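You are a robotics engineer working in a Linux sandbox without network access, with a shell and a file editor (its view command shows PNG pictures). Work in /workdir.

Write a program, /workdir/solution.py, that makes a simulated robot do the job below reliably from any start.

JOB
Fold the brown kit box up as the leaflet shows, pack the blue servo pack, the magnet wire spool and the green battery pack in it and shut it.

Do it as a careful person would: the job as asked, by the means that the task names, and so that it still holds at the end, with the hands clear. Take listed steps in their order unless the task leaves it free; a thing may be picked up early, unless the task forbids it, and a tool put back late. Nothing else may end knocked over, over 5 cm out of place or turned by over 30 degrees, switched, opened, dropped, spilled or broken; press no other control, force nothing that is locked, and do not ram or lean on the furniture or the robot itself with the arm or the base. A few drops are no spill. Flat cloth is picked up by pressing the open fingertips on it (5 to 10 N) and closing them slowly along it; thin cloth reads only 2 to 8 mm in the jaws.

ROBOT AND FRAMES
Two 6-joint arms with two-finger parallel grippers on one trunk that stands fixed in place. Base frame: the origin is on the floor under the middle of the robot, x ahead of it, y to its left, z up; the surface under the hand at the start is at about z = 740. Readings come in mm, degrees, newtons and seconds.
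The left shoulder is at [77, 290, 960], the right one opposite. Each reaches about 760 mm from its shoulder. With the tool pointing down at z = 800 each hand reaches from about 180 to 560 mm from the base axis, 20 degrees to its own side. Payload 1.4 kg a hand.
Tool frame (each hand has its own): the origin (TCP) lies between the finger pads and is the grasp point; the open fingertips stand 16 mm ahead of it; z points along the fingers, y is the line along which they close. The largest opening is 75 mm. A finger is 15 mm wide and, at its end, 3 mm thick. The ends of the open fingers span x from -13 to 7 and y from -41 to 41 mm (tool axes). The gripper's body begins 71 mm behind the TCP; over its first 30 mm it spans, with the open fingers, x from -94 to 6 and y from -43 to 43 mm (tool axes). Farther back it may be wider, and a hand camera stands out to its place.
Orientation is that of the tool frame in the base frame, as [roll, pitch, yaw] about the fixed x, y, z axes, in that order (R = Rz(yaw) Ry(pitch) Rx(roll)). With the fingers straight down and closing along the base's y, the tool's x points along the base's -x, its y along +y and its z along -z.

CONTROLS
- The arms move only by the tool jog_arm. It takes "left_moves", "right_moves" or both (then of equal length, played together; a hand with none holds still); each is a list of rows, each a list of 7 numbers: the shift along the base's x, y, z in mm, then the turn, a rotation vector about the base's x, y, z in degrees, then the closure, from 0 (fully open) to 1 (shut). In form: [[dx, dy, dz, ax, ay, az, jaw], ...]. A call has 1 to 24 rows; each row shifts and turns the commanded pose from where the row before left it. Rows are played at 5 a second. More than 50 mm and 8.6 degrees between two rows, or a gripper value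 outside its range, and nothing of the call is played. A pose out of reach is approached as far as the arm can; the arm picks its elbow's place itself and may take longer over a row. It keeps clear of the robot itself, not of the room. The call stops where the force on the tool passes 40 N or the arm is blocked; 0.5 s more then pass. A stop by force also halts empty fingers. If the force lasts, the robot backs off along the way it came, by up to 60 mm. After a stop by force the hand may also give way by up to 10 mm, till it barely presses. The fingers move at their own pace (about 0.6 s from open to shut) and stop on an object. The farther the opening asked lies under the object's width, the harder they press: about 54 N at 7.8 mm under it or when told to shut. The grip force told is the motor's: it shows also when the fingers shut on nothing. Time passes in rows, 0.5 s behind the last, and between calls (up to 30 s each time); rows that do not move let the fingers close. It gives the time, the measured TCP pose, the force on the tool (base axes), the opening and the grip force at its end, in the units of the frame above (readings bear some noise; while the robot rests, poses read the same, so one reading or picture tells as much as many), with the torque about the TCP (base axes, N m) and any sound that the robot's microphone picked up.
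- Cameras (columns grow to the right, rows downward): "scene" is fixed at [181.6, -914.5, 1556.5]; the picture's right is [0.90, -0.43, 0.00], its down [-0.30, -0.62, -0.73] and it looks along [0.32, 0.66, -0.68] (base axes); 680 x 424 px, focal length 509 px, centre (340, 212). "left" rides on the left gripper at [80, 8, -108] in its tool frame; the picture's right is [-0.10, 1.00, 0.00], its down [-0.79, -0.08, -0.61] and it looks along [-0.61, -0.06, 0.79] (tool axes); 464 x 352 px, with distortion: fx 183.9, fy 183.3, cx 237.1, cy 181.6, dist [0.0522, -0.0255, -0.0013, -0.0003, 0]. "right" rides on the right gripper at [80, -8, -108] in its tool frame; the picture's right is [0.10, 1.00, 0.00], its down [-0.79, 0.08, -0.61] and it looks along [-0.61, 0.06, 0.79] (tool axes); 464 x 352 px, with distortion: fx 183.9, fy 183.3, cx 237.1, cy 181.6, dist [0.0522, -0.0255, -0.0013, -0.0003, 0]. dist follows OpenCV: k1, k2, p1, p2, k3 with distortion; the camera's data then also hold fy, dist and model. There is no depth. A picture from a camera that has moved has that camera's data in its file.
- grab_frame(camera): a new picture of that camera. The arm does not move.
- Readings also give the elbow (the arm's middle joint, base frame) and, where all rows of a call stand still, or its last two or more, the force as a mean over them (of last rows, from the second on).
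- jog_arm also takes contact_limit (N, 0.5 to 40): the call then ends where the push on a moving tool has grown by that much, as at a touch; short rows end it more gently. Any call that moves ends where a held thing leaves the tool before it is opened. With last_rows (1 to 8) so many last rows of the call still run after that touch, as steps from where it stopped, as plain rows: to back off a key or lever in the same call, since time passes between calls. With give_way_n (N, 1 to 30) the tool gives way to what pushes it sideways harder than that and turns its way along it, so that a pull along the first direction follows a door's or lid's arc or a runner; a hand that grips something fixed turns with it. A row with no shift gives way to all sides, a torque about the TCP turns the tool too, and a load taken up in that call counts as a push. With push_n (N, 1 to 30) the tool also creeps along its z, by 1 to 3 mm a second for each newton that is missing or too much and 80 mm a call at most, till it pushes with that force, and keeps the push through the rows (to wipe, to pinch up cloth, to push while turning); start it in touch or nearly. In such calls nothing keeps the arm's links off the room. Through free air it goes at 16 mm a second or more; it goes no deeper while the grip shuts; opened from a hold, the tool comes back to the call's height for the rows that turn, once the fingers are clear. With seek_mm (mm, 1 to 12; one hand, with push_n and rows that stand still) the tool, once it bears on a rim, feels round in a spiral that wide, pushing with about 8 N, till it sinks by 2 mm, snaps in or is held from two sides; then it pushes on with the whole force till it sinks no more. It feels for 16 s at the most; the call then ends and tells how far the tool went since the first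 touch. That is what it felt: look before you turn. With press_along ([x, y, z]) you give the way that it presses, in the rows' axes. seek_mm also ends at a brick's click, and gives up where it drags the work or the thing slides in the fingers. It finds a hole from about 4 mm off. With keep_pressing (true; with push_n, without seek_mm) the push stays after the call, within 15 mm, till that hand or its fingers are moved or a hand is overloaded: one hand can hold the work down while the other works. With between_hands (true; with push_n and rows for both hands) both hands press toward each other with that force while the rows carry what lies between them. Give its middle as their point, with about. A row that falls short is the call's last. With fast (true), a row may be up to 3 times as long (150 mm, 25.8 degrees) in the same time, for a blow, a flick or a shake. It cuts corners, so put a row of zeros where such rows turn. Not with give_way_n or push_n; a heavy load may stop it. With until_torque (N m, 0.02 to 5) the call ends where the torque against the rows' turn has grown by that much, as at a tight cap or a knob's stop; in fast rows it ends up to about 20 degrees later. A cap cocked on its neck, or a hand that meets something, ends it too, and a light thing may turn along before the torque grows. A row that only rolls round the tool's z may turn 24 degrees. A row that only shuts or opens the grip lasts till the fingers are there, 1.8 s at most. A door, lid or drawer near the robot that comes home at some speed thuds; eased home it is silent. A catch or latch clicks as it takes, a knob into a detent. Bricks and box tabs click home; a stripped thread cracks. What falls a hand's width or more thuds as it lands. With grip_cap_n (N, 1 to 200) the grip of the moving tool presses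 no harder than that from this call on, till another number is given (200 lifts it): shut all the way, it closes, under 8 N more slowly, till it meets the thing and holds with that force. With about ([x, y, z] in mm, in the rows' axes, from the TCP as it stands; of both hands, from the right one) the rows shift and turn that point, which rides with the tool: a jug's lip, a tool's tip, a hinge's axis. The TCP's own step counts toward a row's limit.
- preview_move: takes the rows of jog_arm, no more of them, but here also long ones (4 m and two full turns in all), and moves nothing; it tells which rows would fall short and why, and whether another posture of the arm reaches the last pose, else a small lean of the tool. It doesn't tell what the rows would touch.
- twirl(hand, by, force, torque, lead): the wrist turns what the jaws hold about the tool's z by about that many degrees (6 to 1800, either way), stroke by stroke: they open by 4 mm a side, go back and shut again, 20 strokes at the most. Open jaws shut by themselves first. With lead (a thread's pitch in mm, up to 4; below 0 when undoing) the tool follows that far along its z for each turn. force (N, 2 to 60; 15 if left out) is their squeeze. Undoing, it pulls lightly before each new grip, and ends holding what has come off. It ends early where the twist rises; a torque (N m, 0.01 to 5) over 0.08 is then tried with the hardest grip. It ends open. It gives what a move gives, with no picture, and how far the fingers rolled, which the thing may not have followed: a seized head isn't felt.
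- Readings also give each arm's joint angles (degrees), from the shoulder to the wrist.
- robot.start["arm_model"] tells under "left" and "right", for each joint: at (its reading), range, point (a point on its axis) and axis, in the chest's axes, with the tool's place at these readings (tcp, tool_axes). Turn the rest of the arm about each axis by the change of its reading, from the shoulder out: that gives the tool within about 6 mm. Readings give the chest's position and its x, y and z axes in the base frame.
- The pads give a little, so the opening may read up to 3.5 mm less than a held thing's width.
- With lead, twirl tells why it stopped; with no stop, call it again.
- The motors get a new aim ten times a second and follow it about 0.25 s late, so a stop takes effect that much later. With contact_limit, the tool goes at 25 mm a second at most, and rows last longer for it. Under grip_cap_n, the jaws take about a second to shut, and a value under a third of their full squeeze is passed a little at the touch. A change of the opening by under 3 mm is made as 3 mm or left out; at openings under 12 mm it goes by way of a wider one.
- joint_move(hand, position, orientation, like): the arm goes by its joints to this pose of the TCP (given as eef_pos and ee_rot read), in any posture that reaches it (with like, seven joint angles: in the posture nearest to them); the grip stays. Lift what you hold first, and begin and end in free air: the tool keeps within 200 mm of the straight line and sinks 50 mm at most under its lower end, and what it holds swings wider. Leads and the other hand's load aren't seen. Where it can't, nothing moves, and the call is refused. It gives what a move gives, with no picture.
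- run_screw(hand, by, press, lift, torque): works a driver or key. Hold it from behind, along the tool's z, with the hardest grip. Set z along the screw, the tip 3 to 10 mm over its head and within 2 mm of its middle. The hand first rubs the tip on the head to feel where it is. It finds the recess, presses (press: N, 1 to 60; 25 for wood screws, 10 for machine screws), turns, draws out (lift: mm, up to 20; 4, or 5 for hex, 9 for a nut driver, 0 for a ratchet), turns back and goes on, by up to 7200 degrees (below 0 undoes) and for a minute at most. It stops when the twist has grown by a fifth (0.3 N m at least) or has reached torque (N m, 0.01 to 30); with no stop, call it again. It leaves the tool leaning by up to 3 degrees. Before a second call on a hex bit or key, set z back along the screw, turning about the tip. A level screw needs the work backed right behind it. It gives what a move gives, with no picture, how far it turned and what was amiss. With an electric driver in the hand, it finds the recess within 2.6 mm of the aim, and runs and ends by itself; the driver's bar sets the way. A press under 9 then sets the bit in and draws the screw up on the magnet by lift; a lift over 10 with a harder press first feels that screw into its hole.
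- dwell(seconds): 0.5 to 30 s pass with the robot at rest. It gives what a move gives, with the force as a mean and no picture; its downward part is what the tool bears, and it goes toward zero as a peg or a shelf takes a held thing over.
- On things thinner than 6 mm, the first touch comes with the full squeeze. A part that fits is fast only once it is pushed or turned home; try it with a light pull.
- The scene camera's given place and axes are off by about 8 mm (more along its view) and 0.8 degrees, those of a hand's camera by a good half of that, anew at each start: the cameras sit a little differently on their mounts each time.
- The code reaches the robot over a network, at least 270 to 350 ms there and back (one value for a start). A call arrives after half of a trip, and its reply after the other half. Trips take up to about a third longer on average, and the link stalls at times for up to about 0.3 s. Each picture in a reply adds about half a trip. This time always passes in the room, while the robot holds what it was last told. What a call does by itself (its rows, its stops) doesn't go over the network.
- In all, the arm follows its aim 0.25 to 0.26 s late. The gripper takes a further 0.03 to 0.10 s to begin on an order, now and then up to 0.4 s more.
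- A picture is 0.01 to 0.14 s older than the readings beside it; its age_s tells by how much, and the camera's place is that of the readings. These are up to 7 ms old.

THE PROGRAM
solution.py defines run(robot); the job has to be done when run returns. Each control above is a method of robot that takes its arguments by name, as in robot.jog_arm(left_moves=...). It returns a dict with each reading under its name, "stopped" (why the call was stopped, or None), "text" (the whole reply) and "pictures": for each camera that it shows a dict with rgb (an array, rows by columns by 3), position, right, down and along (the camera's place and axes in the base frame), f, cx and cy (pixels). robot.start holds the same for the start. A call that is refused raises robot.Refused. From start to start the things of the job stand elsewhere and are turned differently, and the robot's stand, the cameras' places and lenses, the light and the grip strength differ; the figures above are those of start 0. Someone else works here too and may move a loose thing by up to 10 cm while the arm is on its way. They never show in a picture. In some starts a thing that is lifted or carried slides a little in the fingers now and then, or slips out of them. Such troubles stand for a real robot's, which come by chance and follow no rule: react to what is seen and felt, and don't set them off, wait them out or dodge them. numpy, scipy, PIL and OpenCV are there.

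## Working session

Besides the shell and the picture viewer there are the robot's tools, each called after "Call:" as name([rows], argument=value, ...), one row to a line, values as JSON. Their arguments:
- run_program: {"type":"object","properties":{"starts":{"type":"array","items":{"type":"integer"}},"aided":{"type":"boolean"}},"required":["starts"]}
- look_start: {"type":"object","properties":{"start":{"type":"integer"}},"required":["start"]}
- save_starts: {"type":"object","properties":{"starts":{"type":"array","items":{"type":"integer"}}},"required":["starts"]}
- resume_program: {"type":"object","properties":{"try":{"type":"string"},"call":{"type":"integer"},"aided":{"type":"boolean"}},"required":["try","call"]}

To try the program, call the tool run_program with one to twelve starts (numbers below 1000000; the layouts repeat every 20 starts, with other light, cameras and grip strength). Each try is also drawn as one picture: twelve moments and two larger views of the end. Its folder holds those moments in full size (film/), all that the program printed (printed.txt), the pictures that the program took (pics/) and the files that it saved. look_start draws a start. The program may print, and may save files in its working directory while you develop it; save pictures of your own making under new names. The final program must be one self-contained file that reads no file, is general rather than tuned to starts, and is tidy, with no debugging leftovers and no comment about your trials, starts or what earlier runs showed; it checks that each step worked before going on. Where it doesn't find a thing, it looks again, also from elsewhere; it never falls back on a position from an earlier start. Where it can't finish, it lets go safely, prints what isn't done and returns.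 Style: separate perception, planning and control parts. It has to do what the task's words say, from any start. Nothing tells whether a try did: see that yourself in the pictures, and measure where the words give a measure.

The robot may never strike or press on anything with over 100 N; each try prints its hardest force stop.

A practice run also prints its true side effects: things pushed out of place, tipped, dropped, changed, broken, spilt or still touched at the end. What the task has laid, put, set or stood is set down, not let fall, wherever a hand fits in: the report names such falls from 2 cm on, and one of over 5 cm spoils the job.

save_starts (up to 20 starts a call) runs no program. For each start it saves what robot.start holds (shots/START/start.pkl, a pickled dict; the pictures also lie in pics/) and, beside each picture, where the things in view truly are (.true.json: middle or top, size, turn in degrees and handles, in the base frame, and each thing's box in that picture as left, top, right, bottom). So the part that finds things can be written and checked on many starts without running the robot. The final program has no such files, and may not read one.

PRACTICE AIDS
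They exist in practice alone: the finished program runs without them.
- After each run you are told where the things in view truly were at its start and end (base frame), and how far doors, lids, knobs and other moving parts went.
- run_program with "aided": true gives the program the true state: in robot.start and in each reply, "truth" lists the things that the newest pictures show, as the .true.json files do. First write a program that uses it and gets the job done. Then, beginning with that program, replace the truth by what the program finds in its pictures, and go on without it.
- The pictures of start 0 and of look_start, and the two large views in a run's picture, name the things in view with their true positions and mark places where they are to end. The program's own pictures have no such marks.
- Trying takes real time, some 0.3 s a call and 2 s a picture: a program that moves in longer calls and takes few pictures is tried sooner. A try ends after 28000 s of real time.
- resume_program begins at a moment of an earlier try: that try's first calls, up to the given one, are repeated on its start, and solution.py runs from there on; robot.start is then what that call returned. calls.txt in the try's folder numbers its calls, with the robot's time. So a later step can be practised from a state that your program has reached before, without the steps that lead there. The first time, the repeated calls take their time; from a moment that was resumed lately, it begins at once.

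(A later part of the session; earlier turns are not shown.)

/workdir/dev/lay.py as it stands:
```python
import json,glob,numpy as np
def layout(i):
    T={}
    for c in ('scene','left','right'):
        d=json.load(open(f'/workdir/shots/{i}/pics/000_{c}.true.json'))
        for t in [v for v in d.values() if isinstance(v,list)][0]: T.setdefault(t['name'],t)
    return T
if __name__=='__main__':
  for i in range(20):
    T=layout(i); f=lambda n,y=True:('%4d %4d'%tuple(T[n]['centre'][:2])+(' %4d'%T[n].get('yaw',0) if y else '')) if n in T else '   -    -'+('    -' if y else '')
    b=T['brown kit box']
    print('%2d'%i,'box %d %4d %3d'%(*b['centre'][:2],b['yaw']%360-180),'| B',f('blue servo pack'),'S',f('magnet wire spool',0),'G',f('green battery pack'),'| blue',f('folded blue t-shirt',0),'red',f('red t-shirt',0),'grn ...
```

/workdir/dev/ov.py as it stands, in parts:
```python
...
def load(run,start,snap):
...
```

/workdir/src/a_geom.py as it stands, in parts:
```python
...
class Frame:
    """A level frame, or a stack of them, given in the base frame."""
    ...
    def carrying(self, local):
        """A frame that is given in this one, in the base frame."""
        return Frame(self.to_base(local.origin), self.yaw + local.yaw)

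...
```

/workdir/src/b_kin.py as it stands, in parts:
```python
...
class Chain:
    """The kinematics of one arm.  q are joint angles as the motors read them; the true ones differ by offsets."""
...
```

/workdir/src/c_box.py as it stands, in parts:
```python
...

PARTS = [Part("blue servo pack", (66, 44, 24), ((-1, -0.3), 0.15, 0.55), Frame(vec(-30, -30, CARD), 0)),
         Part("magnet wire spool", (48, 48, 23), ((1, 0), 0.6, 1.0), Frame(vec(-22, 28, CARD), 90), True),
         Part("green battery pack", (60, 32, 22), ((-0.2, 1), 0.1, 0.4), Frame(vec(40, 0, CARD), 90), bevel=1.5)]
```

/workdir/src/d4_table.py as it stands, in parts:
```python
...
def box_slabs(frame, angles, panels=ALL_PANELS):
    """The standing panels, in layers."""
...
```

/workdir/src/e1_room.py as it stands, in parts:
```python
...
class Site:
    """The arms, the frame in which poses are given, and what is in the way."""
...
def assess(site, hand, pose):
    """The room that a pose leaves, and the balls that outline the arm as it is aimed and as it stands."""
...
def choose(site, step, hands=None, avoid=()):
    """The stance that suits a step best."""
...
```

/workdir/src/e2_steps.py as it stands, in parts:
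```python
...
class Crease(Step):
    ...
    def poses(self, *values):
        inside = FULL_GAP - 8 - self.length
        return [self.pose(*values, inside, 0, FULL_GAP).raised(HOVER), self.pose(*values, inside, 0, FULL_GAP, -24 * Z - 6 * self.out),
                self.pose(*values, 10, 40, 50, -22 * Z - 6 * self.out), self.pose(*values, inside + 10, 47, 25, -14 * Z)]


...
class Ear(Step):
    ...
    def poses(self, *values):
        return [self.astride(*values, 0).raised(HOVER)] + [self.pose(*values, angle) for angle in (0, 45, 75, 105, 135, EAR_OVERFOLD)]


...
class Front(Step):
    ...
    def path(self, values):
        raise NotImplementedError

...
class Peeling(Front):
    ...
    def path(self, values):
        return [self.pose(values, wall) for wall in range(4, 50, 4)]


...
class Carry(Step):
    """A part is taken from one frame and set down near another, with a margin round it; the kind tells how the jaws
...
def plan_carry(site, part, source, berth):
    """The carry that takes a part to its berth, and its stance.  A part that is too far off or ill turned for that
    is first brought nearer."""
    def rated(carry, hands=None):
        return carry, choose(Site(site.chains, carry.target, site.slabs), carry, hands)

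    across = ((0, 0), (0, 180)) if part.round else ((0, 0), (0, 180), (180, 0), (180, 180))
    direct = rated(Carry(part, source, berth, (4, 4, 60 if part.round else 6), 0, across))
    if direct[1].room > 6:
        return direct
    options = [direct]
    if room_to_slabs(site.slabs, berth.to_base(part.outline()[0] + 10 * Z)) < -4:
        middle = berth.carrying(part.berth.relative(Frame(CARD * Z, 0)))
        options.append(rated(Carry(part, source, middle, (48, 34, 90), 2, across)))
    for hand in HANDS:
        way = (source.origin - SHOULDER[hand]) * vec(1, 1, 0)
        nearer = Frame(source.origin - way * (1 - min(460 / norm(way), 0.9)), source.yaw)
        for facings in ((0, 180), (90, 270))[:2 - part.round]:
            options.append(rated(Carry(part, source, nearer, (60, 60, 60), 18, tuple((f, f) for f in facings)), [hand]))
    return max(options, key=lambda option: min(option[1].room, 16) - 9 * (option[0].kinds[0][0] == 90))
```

```bash
cd /workdir; sed -i 's/Frame(vec(-30, -30, CARD), 0)/Frame(vec(-30, -26, CARD), 0)/; s/Frame(vec(-22, 28, CARD), 90)/Frame(vec(-22, 31, CARD), 90)/' src/c_box.py; cat > /tmp/h3.py <<'EOF'
import glob,sys
exec(''.join(open(f).read() for f in sorted(glob.glob('/workdir/src/*.py'))))
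np.set_printoptions(precision=0,suppress=True,linewidth=200)
chains={h:Chain(h) for h in HANDS}
ang=vec(0,90,86,93,36,4,44,90,90,85,97,90,90,85,97)
for x,y,yaw in [(380,-60,18),(380,-60,5),(330,0,18),(300,0,-8),(280,-60,-20),(380,50,18)]:
    f=Frame(vec(x,y,740),yaw); slabs=box_slabs(f,ang); p=PARTS[0]; b=f.carrying(p.berth)
    for sy in (-200,-60):
        src=Frame(vec(480,sy,740),0); c=Carry(p,src,b,(4,4,6),0,((0,0),(0,180))); site=Site(chains,b,slabs); s=choose(site,c,['right'])
        print(x,y,yaw,sy,round(s.room),[round(float(assess(site,'right',q)[0])) for q in c.poses(*s.values)],s.values[0],vec(*s.values[1:]))
EOF
python /tmp/h3.py; python - <<'EOF'
import sys; sys.path.insert(0,'/workdir/dev')
from lay import layout
for i in range(20):
    T=layout(i); print(i,[(n[:4],*[round(v) for v in T[n]['centre'][:2]],round(T[n].get('yaw',0))) for n in ('brown kit box','blue servo pack','magnet wire spool','green battery pack')])
EOF
```

```text
380 -60 18 -200 -62 [-36, -62, 48, 6] (0, 0) [-2. -2.  3.  0.  0.  1.]
380 -60 18 -60 2 [42, 2, 48, 6] (0, 0) [14.  1. -3.  0.  0. -1.]
380 -60 5 -200 -1 [0, -1, 48, 2] (0, 0) [-9.  1.  3. -0. -1.  0.]
380 -60 5 -60 13 [13, 13, 48, 15] (0, 0) [ 0. -1.  2. -1.  1.  2.]
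330 0 18 -200 5 [13, 7, 48, 5] (0, 0) [-8.  1. -3.  0.  1. -1.]
330 0 18 -60 14 [29, 18, 48, 14] (0, 0) [ 5. -0. -0.  0.  3. -2.]
300 0 -8 -200 16 [21, 43, 48, 16] (0, 0) [-6.  1. -2. -1.  1.  6.]
300 0 -8 -60 12 [15, 26, 48, 12] (0, 0) [ 1. -1.  1.  0.  2. -2.]
280 -60 -20 -200 13 [21, 42, 48, 13] (0, 0) [-7.  0.  2.  0.  1.  6.]
280 -60 -20 -60 6 [48, 42, 7, 6] (0, 180) [26. -1. -0.  0. -0. -3.]
380 50 18 -200 -9 [0, -9, -9, 6] (0, 0) [-13.  -7.  -6.  -0.   0.   1.]
380 50 18 -60 -62 [-13, -62, 48, 6] (0, 0) [5. 5. 4. 0. 0. 1.]
0 [('brow', 306, 16, 166), ('blue', 556, 111, 74), ('magn', 542, 10, 63), ('gree', 519, -115, 67)]
1 [('brow', 305, -3, 157), ('blue', 550, 15, 24), ('magn', 555, -72, -3), ('gree', 516, -204, -10)]
2 [('brow', 353, 72, -150), ('blue', 559, 133, -86), ('magn', 580, 9, 180), ('gree', 586, -106, -109)]
3 [('brow', 342, 32, 155), ('blue', 526, 123, 157), ('magn', 520, -8, -102), ('gree', 545, -137, -77)]
4 [('brow', 281, -13, -177), ('blue', 539, 60, -81), ('magn', 549, -86, -148), ('gree', 519, -194, -91)]
5 [('brow', 342, 29, 172), ('blue', 600, 102, -121), ('magn', 595, -20, -27), ('gree', 569, -163, 154)]
6 [('brow', 327, -20, -177), ('blue', 599, 72, -62), ('magn', 586, -22, 109), ('gree', 574, -161, 86)]
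7 [('brow', 335, -9, -175), ('blue', 527, 30, 91), ('magn', 554, -98, -24), ('gree', 541, -191, 165)]
8 [('brow', 340, 105, -176), ('blue', 556, 125, 101), ('magn', 507, 4, -4), ('gree', 524, -105, 173)]
9 [('brow', 501, 121, 166), ('blue', 664, 133, 77), ('magn', 665, 46, 168), ('gree', 646, -105, 130)]
10 [('brow', 447, 5, 174), ('blue', 627, 33, -22), ('magn', 649, -117, -42), ('gree', 626, -201, 110)]
11 [('brow', 336, 100, -178), ('blue', 577, 175, 99), ('magn', 606, 42, 34), ('gree', 553, -61, 89)]
12 [('brow', 298, 78, -145), ('blue', 551, 172, 88), ('magn', 535, 24, -67), ('gree', 553, -116, 123)]
13 [('brow', 409, 86, 178), ('blue', 617, 93, 72), ('magn', 667, -18, 49), ('gree', 644, -118, -139)]
14 [('brow', 295, 120, -153), ('blue', 567, 214, 23), ('magn', 536, 88, 120), ('gree', 537, -61, -108)]
15 [('brow', 370, 62, -179), ('blue', 599, 108, 80), ('magn', 598, -19, 16), ('gree', 564, -115, -117)]
16 [('brow', 397, 133, -179), ('blue', 580, 218, -103), ('magn', 603, 122, -113), ('gree', 595, -56, -14)]
17 [('brow', 336, 55, -176), ('blue', 580, 123, 176), ('magn', 584, 33, 9), ('gree', 589, -62, -92)]
18 [('brow', 295, -95, -161), ('blue', 525, -1, -90), ('magn', 513, -101, 90), ('gree', 550, -216, 132)]
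19 [('brow', 361, 141, -161), ('blue', 616, 181, 58), ('magn', 566, 89, 81), ('gree', 576, 8, -69)]
```

```bash
cd /workdir; sed -i 's/if direct\[1\].room > 6:/if direct[1].room > 2:/' src/e2_steps.py; python dev/dry.py "[12]" & python dev/dry.py "[9]"; wait; grep "SHUT_LID" -B1 -A14 /tmp/dry/12/out.txt | cut -c1-120 | head -30
```

```text
12 (364,74,-0) 9>17 | (348,58,-16) -14>14 | (378,93,-7) -12>23 | (283,106,30) -83>22 | (290,-20,1) -1>24 | end  cpu 39  t=373/1015
9 (403,83,-9) -5>23 | (404,86,18) 5>16 | (359,65,5) -46>24 | (436,45,-13) -37>8 | (387,91,2) -19>23 | (350,157,17) 9>16 | (338,-9,7) -66>22 | end  cpu 65  t=496/1345
355/975 == snapshot 8
356/980 SHUT_LID  r 0 -2 -2 room 24
358/989     r g[ -2.  -7. 115.] e[-3.  1. -3.] F[-1. -0.  0.] w2/0 
359/992     r g[ -2.  62. 132.] e[-3. -5. -9.] F[-1. -0.  0.] w68/68 
360/993     r g[ -2.  62. 132.] e[-2. -1. -5.] F[-1. -0.  0.] w68/68 
361/995     r g[ -2.  65. 116.] e[-1.  1. -3.] F[-1. -0.  0.] w64/64 
362/996     r g[ -2.  62. 101.] e[-1.  2. -2.] F[-1. -0.  0.] w60/60 
363/997     r g[-2. 60. 89.] e[-1.  1. -2.] F[-1. -0.  0.] w57/57 
364/998     r g[-2. 56. 78.] e[-1.  1. -1.] F[-1. -0.  0.] w54/54 
365/1000     r g[-2. 55. 70.] e[-1.  1. -1.] F[-1. -0.  0.] w53/53 
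366/1001     r g[-2. 56. 63.] e[-1.  0. -1.] F[-1. -0.  0.] w53/53 
367/1002     r g[-2. 56. 55.] e[-1.  0. -1.] F[-1. -0.  0.] w53/53 
368/1004     r g[-2. 56. 50.] e[-1.  0. -1.] F[-1. -0.  0.] w53/53 
369/1007     r g[-2. 25. 52.] e[ -5.  -7. -13.] F[-1. -0.  0.] w60/60 
370/1008     r g[-2. 25. 52.] e[ -7.  -8. -23.] F[-1. -0.  0.] w60/60 
371/1011     r g[ -2.  25. 134.] e[-1.  1.  0.] F[-1. -0.  0.] w60/60 
```

Call:
resume_program(try="071_start12", call=404, aided=true)

```text
start 12: the program ran to its end; ended at 1268 s after 165 calls; force stops 5, the hardest at 40 N; side effects: none; picture: runs/072_start12/film.png
truly, at the start (base frame, mm): brown kit box middle [298.0, 78.0, 741.0], turned -145.0 degrees; blue servo pack middle [551.0, 172.0, 752.0], turned 88.0 degrees; brown kit box inside top [299.0, 77.0, 743.0], turned -145.0 degrees; magnet wire spool middle [535.0, 24.0, 751.0], turned -67.0 degrees; green battery pack middle [553.0, -116.0, 751.0], turned 123.0 degrees; brown kit box right back ear middle [266.0, -65.0, 741.0], turned to 0.0 degrees (shut 90.0, open 0.0); brown kit box right lid wing middle [330.0, -139.0, 741.0], turned to 0.0 degrees (shut 90.0, open 0.0); brown kit box right side middle [209.0, 16.0, 741.0], turned to -0.0 degrees (shut 90.0, open 0.0); brown kit box back wall middle [355.0, -3.0, 741.0], turned to -0.0 degrees (shut 90.0, open 0.0); brown kit box lid middle [409.0, -80.0, 741.0], turned to 0.0 degrees (shut 90.0, open 0.0); brown kit box front wall middle [241.0, 160.0, 741.0], turned to -0.0 degrees (shut 90.0, open 0.0); brown kit box wall top middle [225.0, 183.0, 741.0], turned to -0.0 degrees (shut 90.0, open 0.0); brown kit box left front ear middle [329.0, 223.0, 741.0], turned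 to -0.0 degrees (shut 90.0, open 0.0); brown kit box inner wall middle [209.0, 205.0, 741.0], turned to 0.0 degrees (shut 90.0, open 0.0); brown kit box left side middle [387.0, 140.0, 741.0], turned to -0.0 degrees (shut 90.0, open 0.0); brown kit box right front ear middle [151.0, 99.0, 741.0], turned to -0.0 degrees (shut 90.0, open 0.0)
truly, at the end (base frame, mm): brown kit box middle [283.0, 22.0, 741.0], turned -164.0 degrees; blue servo pack middle [259.0, -10.0, 755.0], turned 19.0 degrees; brown kit box inside top [283.0, 20.0, 743.0], turned -164.0 degrees; magnet wire spool middle [251.0, 53.0, 754.0], turned 28.0 degrees; green battery pack middle [555.0, -121.0, 751.0], turned 128.0 degrees; red t-shirt middle [295.0, 402.0, 775.0], its own corners (two of the hem, then the upper outer ends) [[249.0, 396.0, 743.0], [290.0, 389.0, 741.0], [341.0, 333.0, 741.0], [275.0, 504.0, 741.0]], the middle of its top edge [348.0, 416.0, 747.0], 20% lying open; brown kit box left lid wing middle [402.0, -112.0, 809.0], turned to 97.5 degrees (shut 90.0, open 0.0); brown kit box lid middle [331.0, -144.0, 793.0], turned to 42.3 degrees (shut 90.0, open 0.0); brown kit box lid flap middle [345.0, -192.0, 863.0], turned to 40.3 degrees (shut 90.0, open 0.0); brown kit box left back ear middle [358.0, -33.0, 766.0], turned to 84.8 degrees (shut 90.0, open 0.0); brown kit box back wall middle [311.0, -73.0, 743.0], turned to 2.9 degrees (shut 90.0, open 0.0); brown kit box left side middle [364.0, 45.0, 766.0], turned to 89.8 degrees (shut 90.0, open 0.0); brown kit box wall top middle [263.0, 91.0, 791.0], turned to 86.6 degrees (shut 90.0, open 0.0); folded blue t-shirt middle [349.0, -346.0, 750.0], turned -91.0 degrees; brown kit box front wall middle [262.0, 94.0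, 766.0], turned to 89.4 degrees (shut 90.0, open 0.0); green t-shirt middle [553.0, 415.0, 775.0], its own corners (two of the hem, then the upper outer ends) [[598.0, 420.0, 743.0], [557.0, 427.0, 741.0], [507.0, 487.0, 741.0], [573.0, 313.0, 741.0]], the middle of its top edge [499.0, 401.0, 747.0], 20% lying open
truly, parts that move: brown kit box right back ear turns from 90 (shut) to 0 (open) degrees: 0 at the start, 0 to 86.1 on the way, 86 at the end; brown kit box right lid wing turns from 90 (shut) to 0 (open) degrees: 0 at the start, 0 to 171.8 on the way, 97.3 at the end; brown kit box right side turns from 90 (shut) to 0 (open) degrees: -0 at the start, -0 to 89.1 on the way, 89 at the end; brown kit box back wall turns from 90 (shut) to 0 (open) degrees: -0 at the start, -0.5 to 2.9 on the way, 2.9 at the end; brown kit box lid turns from 90 (shut) to 0 (open) degrees: 0 at the start, 0 to 92.4 on the way, 42.3 at the end; brown kit box front wall turns from 90 (shut) to 0 (open) degrees: -0 at the start, -0 to 90.6 on the way, 89.4 at the end; brown kit box wall top turns from 90 (shut) to 0 (open) degrees: -0 at the start, -0 to 87.3 on the way, 86.6 at the end; brown kit box left front ear turns from 90 (shut) to 0 (open) degrees: -0 at the start, -0 to 90.3 on the way, 89.6 at the end
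```

```bash
cd /workdir; cut -c1-190 runs/072_start12/out.txt | head -120
```

```text
snap /workdir/runs/071_start12/snap_4.pkl 0.4161245154965741 ['stopped', 'text', 'time_s', 'left_eef_pos', 'left_ee_rot', 'left_contact_force', 'left_ft_torque', 'left_gripper_width', 'left_
406/932  see l m0.99/76 (315,229,11) z+1 T(323,232,12) flap 40(6)
406/932 PRESS_DOWN  l 10 28 2 24 -6 4 room 17
410/939  see r m0.89/89 (313,227,11) z-1 T(323,232,12) flap 35/31(4)
410/939 RAISE_LID  r 0 4 -2 room 18
412/948     r g[  4. -50. 146.] e[ 2. -0. 12.] F[-6. -7.  2.] w0/0 flap=49 fbe=131 lid=92 fwg=100
412/948 RELEASE_LID  r 0 4 -2 room 18 46
413/952     r g[   2. -268.  164.] e[-1. -2.  1.] F[-2.  0. -2.] w0/0 flap=41 fbe=85 bw=2 nbe=86
414/952  see r m0.91/72 (318,229,10) z+2 T(323,232,12) bw 33/2(3) flap 45/41(3)
414/952 station (318,229,10) -> (272,19,15) -86>24 1s
419/969  see l m0.83/83 (316,228,11) z-0 T(323,232,12) bw 30/2(2)
419/969 TOW  l ['far side', (90.0), 180] -0 0 room 24
423/983  see l m0.81/107 (274,18,15) z+4 T(283,22,16) bw 29/3(2)
423/983 == snapshot 5
426/993  parts l magn - T(606,-34,-57) gree - T(555,-120,129) blue (545,166,-94) T(551,172,88)
426/993 PICK_UP blue servo pack l [180, 0] -8 0 2 0 2 3 room 16 44
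427/996     l g[5. 0. 4.] e[1. 1. 5.] F[-0.  0.  2.] w68/68 flap=41 nwg=97 lid=44 fwg=98 fbe=85
428/998     l g[5. 0. 4.] e[1. 1. 5.] F[-1.  2.  3.] w43/0 flap=41 nwg=97 lid=44 fwg=98 fbe=85
429/999     l g[ 5.  0. 24.] e[ 1. -4. -7.] F[-0.  2. -3.] w43/0 flap=41 nwg=97 lid=44 fwg=98 fbe=85
431/1003  see l m0.92/126 (273,19,15) z+1 T(283,22,16) bw 28/3(2)
431/1003 SET_DOWN  l [180, 0] -8 0 2 0 2 3 room 16
432/1006     l g[-5.  2.  4.] e[-0. -1.  6.] F[-0.  0.  6.] w43/53 nbe=86 bw=3 fbe=85 nwg=97
433/1009     l g[-5.  2. 82.] e[-2.  5. -2.] F[-0.  1. -2.] w53/53 nbe=86 fbe=85 bw=3 nwg=97
434/1009  parts l blue (-30,-25,4)in T(-32,-24,3)
434/1009 == snapshot 6
436/1013  parts l magn - T(606,-34,-57) gree - T(555,-120,129)
438/1018  see l m0.93/107 (271,18,15) z-3 T(283,22,16) lid 5/44(2)
439/1018  parts l magn - T(606,-34,-57)
441/1021  see l m0.94/47 (274,21,15) z-1 T(283,22,16) lid 5/44(2)
442/1021  parts l magn (597,-45,100) T(606,-34,-57)
445/1030  parts r magn (605,-42,-78) T(606,-34,-57) gree (551,-130,-53) T(555,-120,129)
445/1030 PICK_UP magnet wire spool r [0, 0] 28 2 -85 -0 -2 -3 room 13 48
446/1033     r g[ 0. -0.  6.] e[-3. 11.  4.] F[-4. 11.  5.] w72/72 fwg=98 fbe=85 lid=44 bw=3
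447/1036     r g[ 0. -0.  5.] e[3. 4. 3.] F[-3. 10.  4.] w46/0 fwg=98 fbe=85 bw=3 lid=44
448/1037     r g[ 0. -0. 25.] e[ 4. -5. 17.] F[-5. 17. -2.] w46/0 fwg=98 fbe=85 lid=44 bw=3 flap=41
450/1041  see r m0.49/41 NONE T(283,22,16) bw 26/3(2)
452/1044  see r m0.58/51 NONE T(283,22,16) bw 26/3(2)
454/1048  see r m0.64/61 (272,20,14) z+1 T(283,22,16) bw 26/3(2)
454/1048 SET_DOWN  r [0, 0] 28 2 -85 -0 -2 -3 room 13
455/1053     r g[ 0. -2.  4.] e[-3.  6.  2.] F[-1.  2.  8.] w46/57 nbe=86 fbe=85 bw=3
456/1056     r g[ 0. -2. 82.] e[ 3. -3.  7.] F[-0.  0. -3.] w57/57 nbe=86 fbe=85 bw=3
457/1056  parts r magn (239,60,-99) T(251,53,28)
460/1065  parts l magn - T(251,53,28) gree - T(555,-120,129)
462/1069  see l m0.94/112 (272,18,15) z-3 T(283,22,16) lid 6/42(2)
463/1069  parts l magn - T(251,53,28)
465/1072  see l m0.95/48 (274,20,15) z-0 T(283,22,16) lid 5/42(2)
466/1072  parts l magn - T(251,53,28)
468/1077  see l m0.94/78 (272,17,15) z+0 T(283,22,16) lid 6/42(2)
469/1077  parts l magn - T(251,53,28)
472/1086  see l m0.97/10 NONE T(283,22,16) lid 6/42(2)
473/1086  parts l magn - T(251,53,28)
476/1093  see r m0.88/168 (272,19,15) z-3 T(283,22,16) bw 27/3(2) lid 9/42(2) flap 59/40(2)
477/1093  parts r magn (241,51,84) T(251,53,28)
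480/1100  parts l magn - T(251,53,28) gree - T(555,-120,129)
482/1104  see l m0.93/113 (272,18,15) z-3 T(283,22,16) lid 8/42(2) flap 58/40(2)
483/1104  parts l magn - T(251,53,28)
485/1107  see l m1.00/47 (274,21,15) z-1 T(283,22,16) lid 8/42(2) flap 58/40(2)
486/1107  parts l magn - T(251,53,28)
488/1112  see l m0.94/76 (271,17,15) z-1 T(283,22,16) lid 8/42(2) flap 58/40(2)
489/1112  parts l magn - T(251,53,28)
492/1121  see l m0.97/10 NONE T(283,22,16) lid 8/42(2) flap 58/40(2)
493/1121  parts l magn - T(251,53,28)
496/1128  see r m0.86/166 (271,19,15) z-4 T(283,22,16) bw 26/3(2) lid 10/42(2) flap 60/40(2)
497/1128  parts r magn (240,51,-73) T(251,53,28)
500/1135  parts l magn - T(251,53,28) gree (542,-128,-54) T(555,-120,129)
502/1139  see l m0.92/113 (273,19,15) z-3 T(283,22,16) lid 10/42(2) flap 59/40(2)
503/1139  parts l magn - T(251,53,28)
505/1142  see l m0.97/47 (274,21,15) z-1 T(283,22,16) lid 9/42(2) flap 59/40(2)
506/1142  parts l magn - T(251,53,28)
508/1147  see l m0.96/74 (271,17,15) z-1 T(283,22,16) lid 10/42(2) flap 59/40(2)
509/1147  parts l magn - T(251,53,28)
512/1156  see l m0.97/10 NONE T(283,22,16) lid 10/42(2) flap 59/40(2)
513/1156  parts l magn - T(251,53,28)
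516/1163  see r m0.91/173 (271,19,15) z-4 T(283,22,16) bw 25/3(2) lid 12/42(2) flap 63/40(2)
517/1163  parts r magn (240,51,13) T(251,53,28)
520/1170  parts l magn - T(251,53,28) gree (541,-126,-52) T(555,-120,129)
522/1173  see l m0.92/112 (272,18,15) z-3 T(283,22,16) lid 11/42(2) flap 62/40(2)
523/1173  parts l magn - T(251,53,28)
525/1177  see l m0.98/47 (274,21,15) z-1 T(283,22,16) lid 11/42(2) flap 62/40(2)
526/1177  parts l magn - T(251,53,28)
528/1182  see l m0.96/74 (271,17,15) z-1 T(283,22,16) lid 11/42(2) flap 62/40(2)
529/1182  parts l magn - T(251,53,28)
532/1191  see l m0.98/13 (272,19,15) z-0 T(283,22,16) lid 11/42(2) flap 62/40(2)
533/1191  parts l magn - T(251,53,28)
536/1197  see r m0.92/174 (271,19,15) z-4 T(283,22,16) bw 24/3(2) lid 13/42(2) flap 64/40(2)
537/1197  parts r magn (240,51,-31) T(251,53,28)
540/1205  parts l magn - T(251,53,28) gree - T(555,-120,129)
542/1208  see l m0.90/111 (272,18,15) z-3 T(283,22,16) lid 13/42(2) flap 64/40(2)
543/1208  parts l magn - T(251,53,28)
545/1212  see l m0.95/47 (274,21,15) z-1 T(283,22,16) lid 12/42(2) flap 64/40(2)
546/1212  parts l magn - T(251,53,28)
548/1217  see l m0.95/75 (271,17,15) z-1 T(283,22,16) lid 13/42(2) flap 64/40(2)
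549/1217  parts l magn - T(251,53,28)
552/1226  see l m0.97/10 NONE T(283,22,16) lid 13/42(2) flap 64/40(2)
553/1226  parts l magn - T(251,53,28)
556/1232  see r m0.88/169 (272,19,15) z-3 T(283,22,16) bw 22/3(2) lid 15/42(2) flap 65/40(2)
557/1232  parts r magn (241,51,-62) T(251,53,28)
560/1240  parts l magn - T(251,53,28) gree - T(555,-120,129)
560/1240 FAILED packing the magnet wire spool the magnet wire spool is not in the box
560/1240 LETGO
561/1243 == snapshot 7
564/1251  parts r gree (572,-132,-53) T(555,-120,129)
565/1257 STOP ('stopped in row 24 (right hand): the force on the tool passed its limit at 40 N (the readings are from after 
565/1257 LETGO
566/1260 STOP ('stopped in row 8 (right hand): the force on the tool passed its limit at 40 N (the readings are from after t
566/1260 LETGO
567/1263 STOP ('stopped in row 8 (right hand): the force on the tool passed its limit at 40 N (the readings are from after t
567/1263 LETGO
568/1266 STOP ('stopped in row 8 (right hand): the force on the tool passed its limit at 40 N (the readings are from after t
568/1266 FAILED packing the green battery pack stopped in row 8 (right hand): the force on the tool passed its limit at 40 N (the readings are from after the stop); the commanded pose is now
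568/1266 LETGO
569/1268 STOP ('stopped in row 7 (right hand): the force on the tool passed its limit at 40 N (the readings are from after t
569/1268 ABORT Stopped('stopped in row 7 (right hand): the force on the tool passed its limit at 40 N (the readings are from after the stop); the commanded pose is now the measured one')
569/1268 end fwg=98 lid=42 flap=40 fbe=85 bw=3 fs=90 ffe=90 wt=87 fw=89 cpu 20
```

View /workdir/runs/072_start12/film.png

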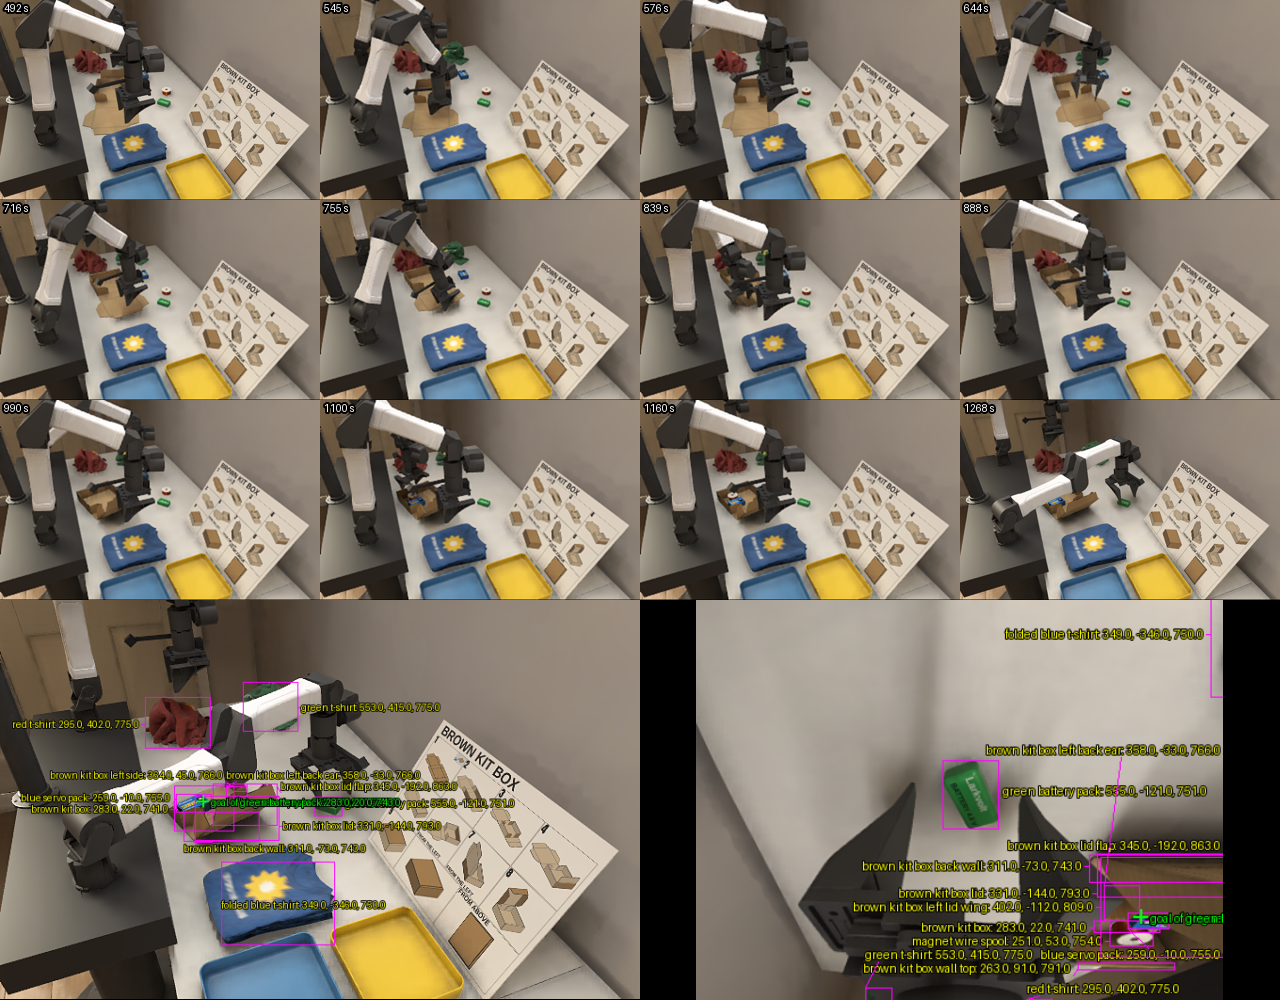

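```bash
cd /workdir; python - <<'EOF'
import pickle,numpy as np
np.set_printoptions(precision=0,suppress=True,linewidth=200)
log=pickle.load(open('runs/072_start12/log.pkl','rb'))
for i,(k,kw,r) in enumerate(log):
    n=i+404
    if (407<=n<=409 or 442<=n<=450 or n>=560) and k!='grab_frame':
        print(n,k,[(a,len(v)) for a,v in kw.items() if 'moves' in a],np.array(r['right_eef_pos']),np.array(r['right_ee_rot']),'q',np.array(r['right_joint angles']),'F',np.array(r['right_contact_force']),'elb',np.array(r['right_elbow']),[str(v)[:90] for a,v in r.items() if 'reach' in a])
EOF
```

```text
407 jog_arm [('left_moves', 6)] [ 314. -332.  928.] [-180.    1. -176.] q [ -6.   6.   0. 110.  63.  90.  -9.] F [-0. -0. -0.] elb [ 106. -305. 1223.] []
408 joint_move [] [ 312. -332.  928.] [-180.    1. -176.] q [ -6.   6.   0. 110.  63.  90.  -9.] F [-2.  0. -2.] elb [ 106. -305. 1223.] []
409 jog_arm [('right_moves', 11)] [ 400. -102.  806.] [ 135.    7. -167.] q [13. 42.  0. 99. 32. 45. -0.] F [-3. -1.  0.] elb [ 252. -256. 1156.] []
443 jog_arm [('left_moves', 12)] [ 311. -342.  928.] [-180.    3. -176.] q [ -8.   4.   0. 112.  61.  90. -12.] F [1. 0. 0.] elb [  97. -305. 1223.] []
444 jog_arm [('right_moves', 17)] [583. -24. 831.] [-177.   32. -159.] q [29. 62.  0. 49. 38. 97.  7.] F [-0. -1.  0.] elb [ 280. -176. 1086.] []
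446 jog_arm [('right_moves', 7)] [600. -24. 768.] [-177.   30. -159.] q [28. 76.  0. 33. 41. 96.  6.] F [-10.  -6.   5.] elb [ 303. -169. 1024.] []
447 jog_arm [('right_moves', 7)] [605. -17. 766.] [-178.   31. -159.] q [28. 78.  0. 31. 41. 96.  6.] F [-9. -4.  4.] elb [ 304. -167. 1017.] []
448 jog_arm [('right_moves', 3)] [612. -15. 801.] [-178.   33. -159.] q [28. 77.  0. 26. 45. 96.  6.] F [-16.  -8.  -2.] elb [ 303. -168. 1021.] []
449 jog_arm [('right_moves', 15)] [246.  60. 828.] [-177.   29.  -73.] q [ 59.  25.   0. 112.  21.  70. -44.] F [ 4.  4. -2.] elb [ 128. -188. 1200.] []
561 jog_arm [('left_moves', 8)] [ 313. -343.  926.] [-179.    4. -176.] q [ -7.   4.   0. 113.  60.  90. -11.] F [ 4. -1.  1.] elb [  96. -305. 1223.] []
562 jog_arm [('left_moves', 13)] [ 313. -343.  926.] [-179.    4. -176.] q [ -8.   4.   0. 113.  60.  90. -11.] F [ 3. -0.  0.] elb [  96. -305. 1223.] []
563 jog_arm [('right_moves', 14)] [ 548. -105.  828.] [176.   5. 132.] q [18. 67.  0. 34. 72. 93. 66.] F [-8. -4.  0.] elb [ 310. -217. 1062.] []
565 jog_arm [('right_moves', 24)] [ 574. -127.  786.] [-175.    1.  -76.] q [ 23.  75.   0.  29.  71.  90. -80.] F [ 7.  3. -1.] elb [ 313. -192. 1029.] []
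566 jog_arm [('right_moves', 8)] [ 577. -126.  791.] [-174.    1.  -78.] q [ 23.  75.   0.  29.  70.  90. -79.] F [-8. -4. -2.] elb [ 312. -192. 1030.] []
567 jog_arm [('right_moves', 8)] [ 580. -125.  802.] [-173.    1.  -78.] q [ 23.  73.   0.  29.  70.  90. -79.] F [-5. -2. -2.] elb [ 311. -192. 1035.] []
568 jog_arm [('right_moves', 8)] [ 587. -122.  809.] [-171.    2.  -78.] q [ 23.  73.   0.  29.  69.  90. -79.] F [-1. -1. -2.] elb [ 310. -193. 1039.] []
569 jog_arm [('right_moves', 8)] [ 585. -123.  814.] [-171.    2.  -78.] q [ 23.  72.   0.  28.  70.  90. -79.] F [-1.  0. -2.] elb [ 310. -193. 1040.] []
```

```bash
cd /workdir; ls runs/072_start12/film | tail -4; python - <<'EOF'
import cv2,glob
f=sorted(glob.glob('/workdir/runs/072_start12/film/*'))
im=cv2.imread([x for x in f if 'scene' in x or True][-1]); print(f[-3:],im.shape)
EOF
```

```text
08_990s.png
09_1100s.png
10_1160s.png
11_1268s.png
['/workdir/runs/072_start12/film/09_1100s.png', '/workdir/runs/072_start12/film/10_1160s.png', '/workdir/runs/072_start12/film/11_1268s.png'] (400, 640, 3)
```

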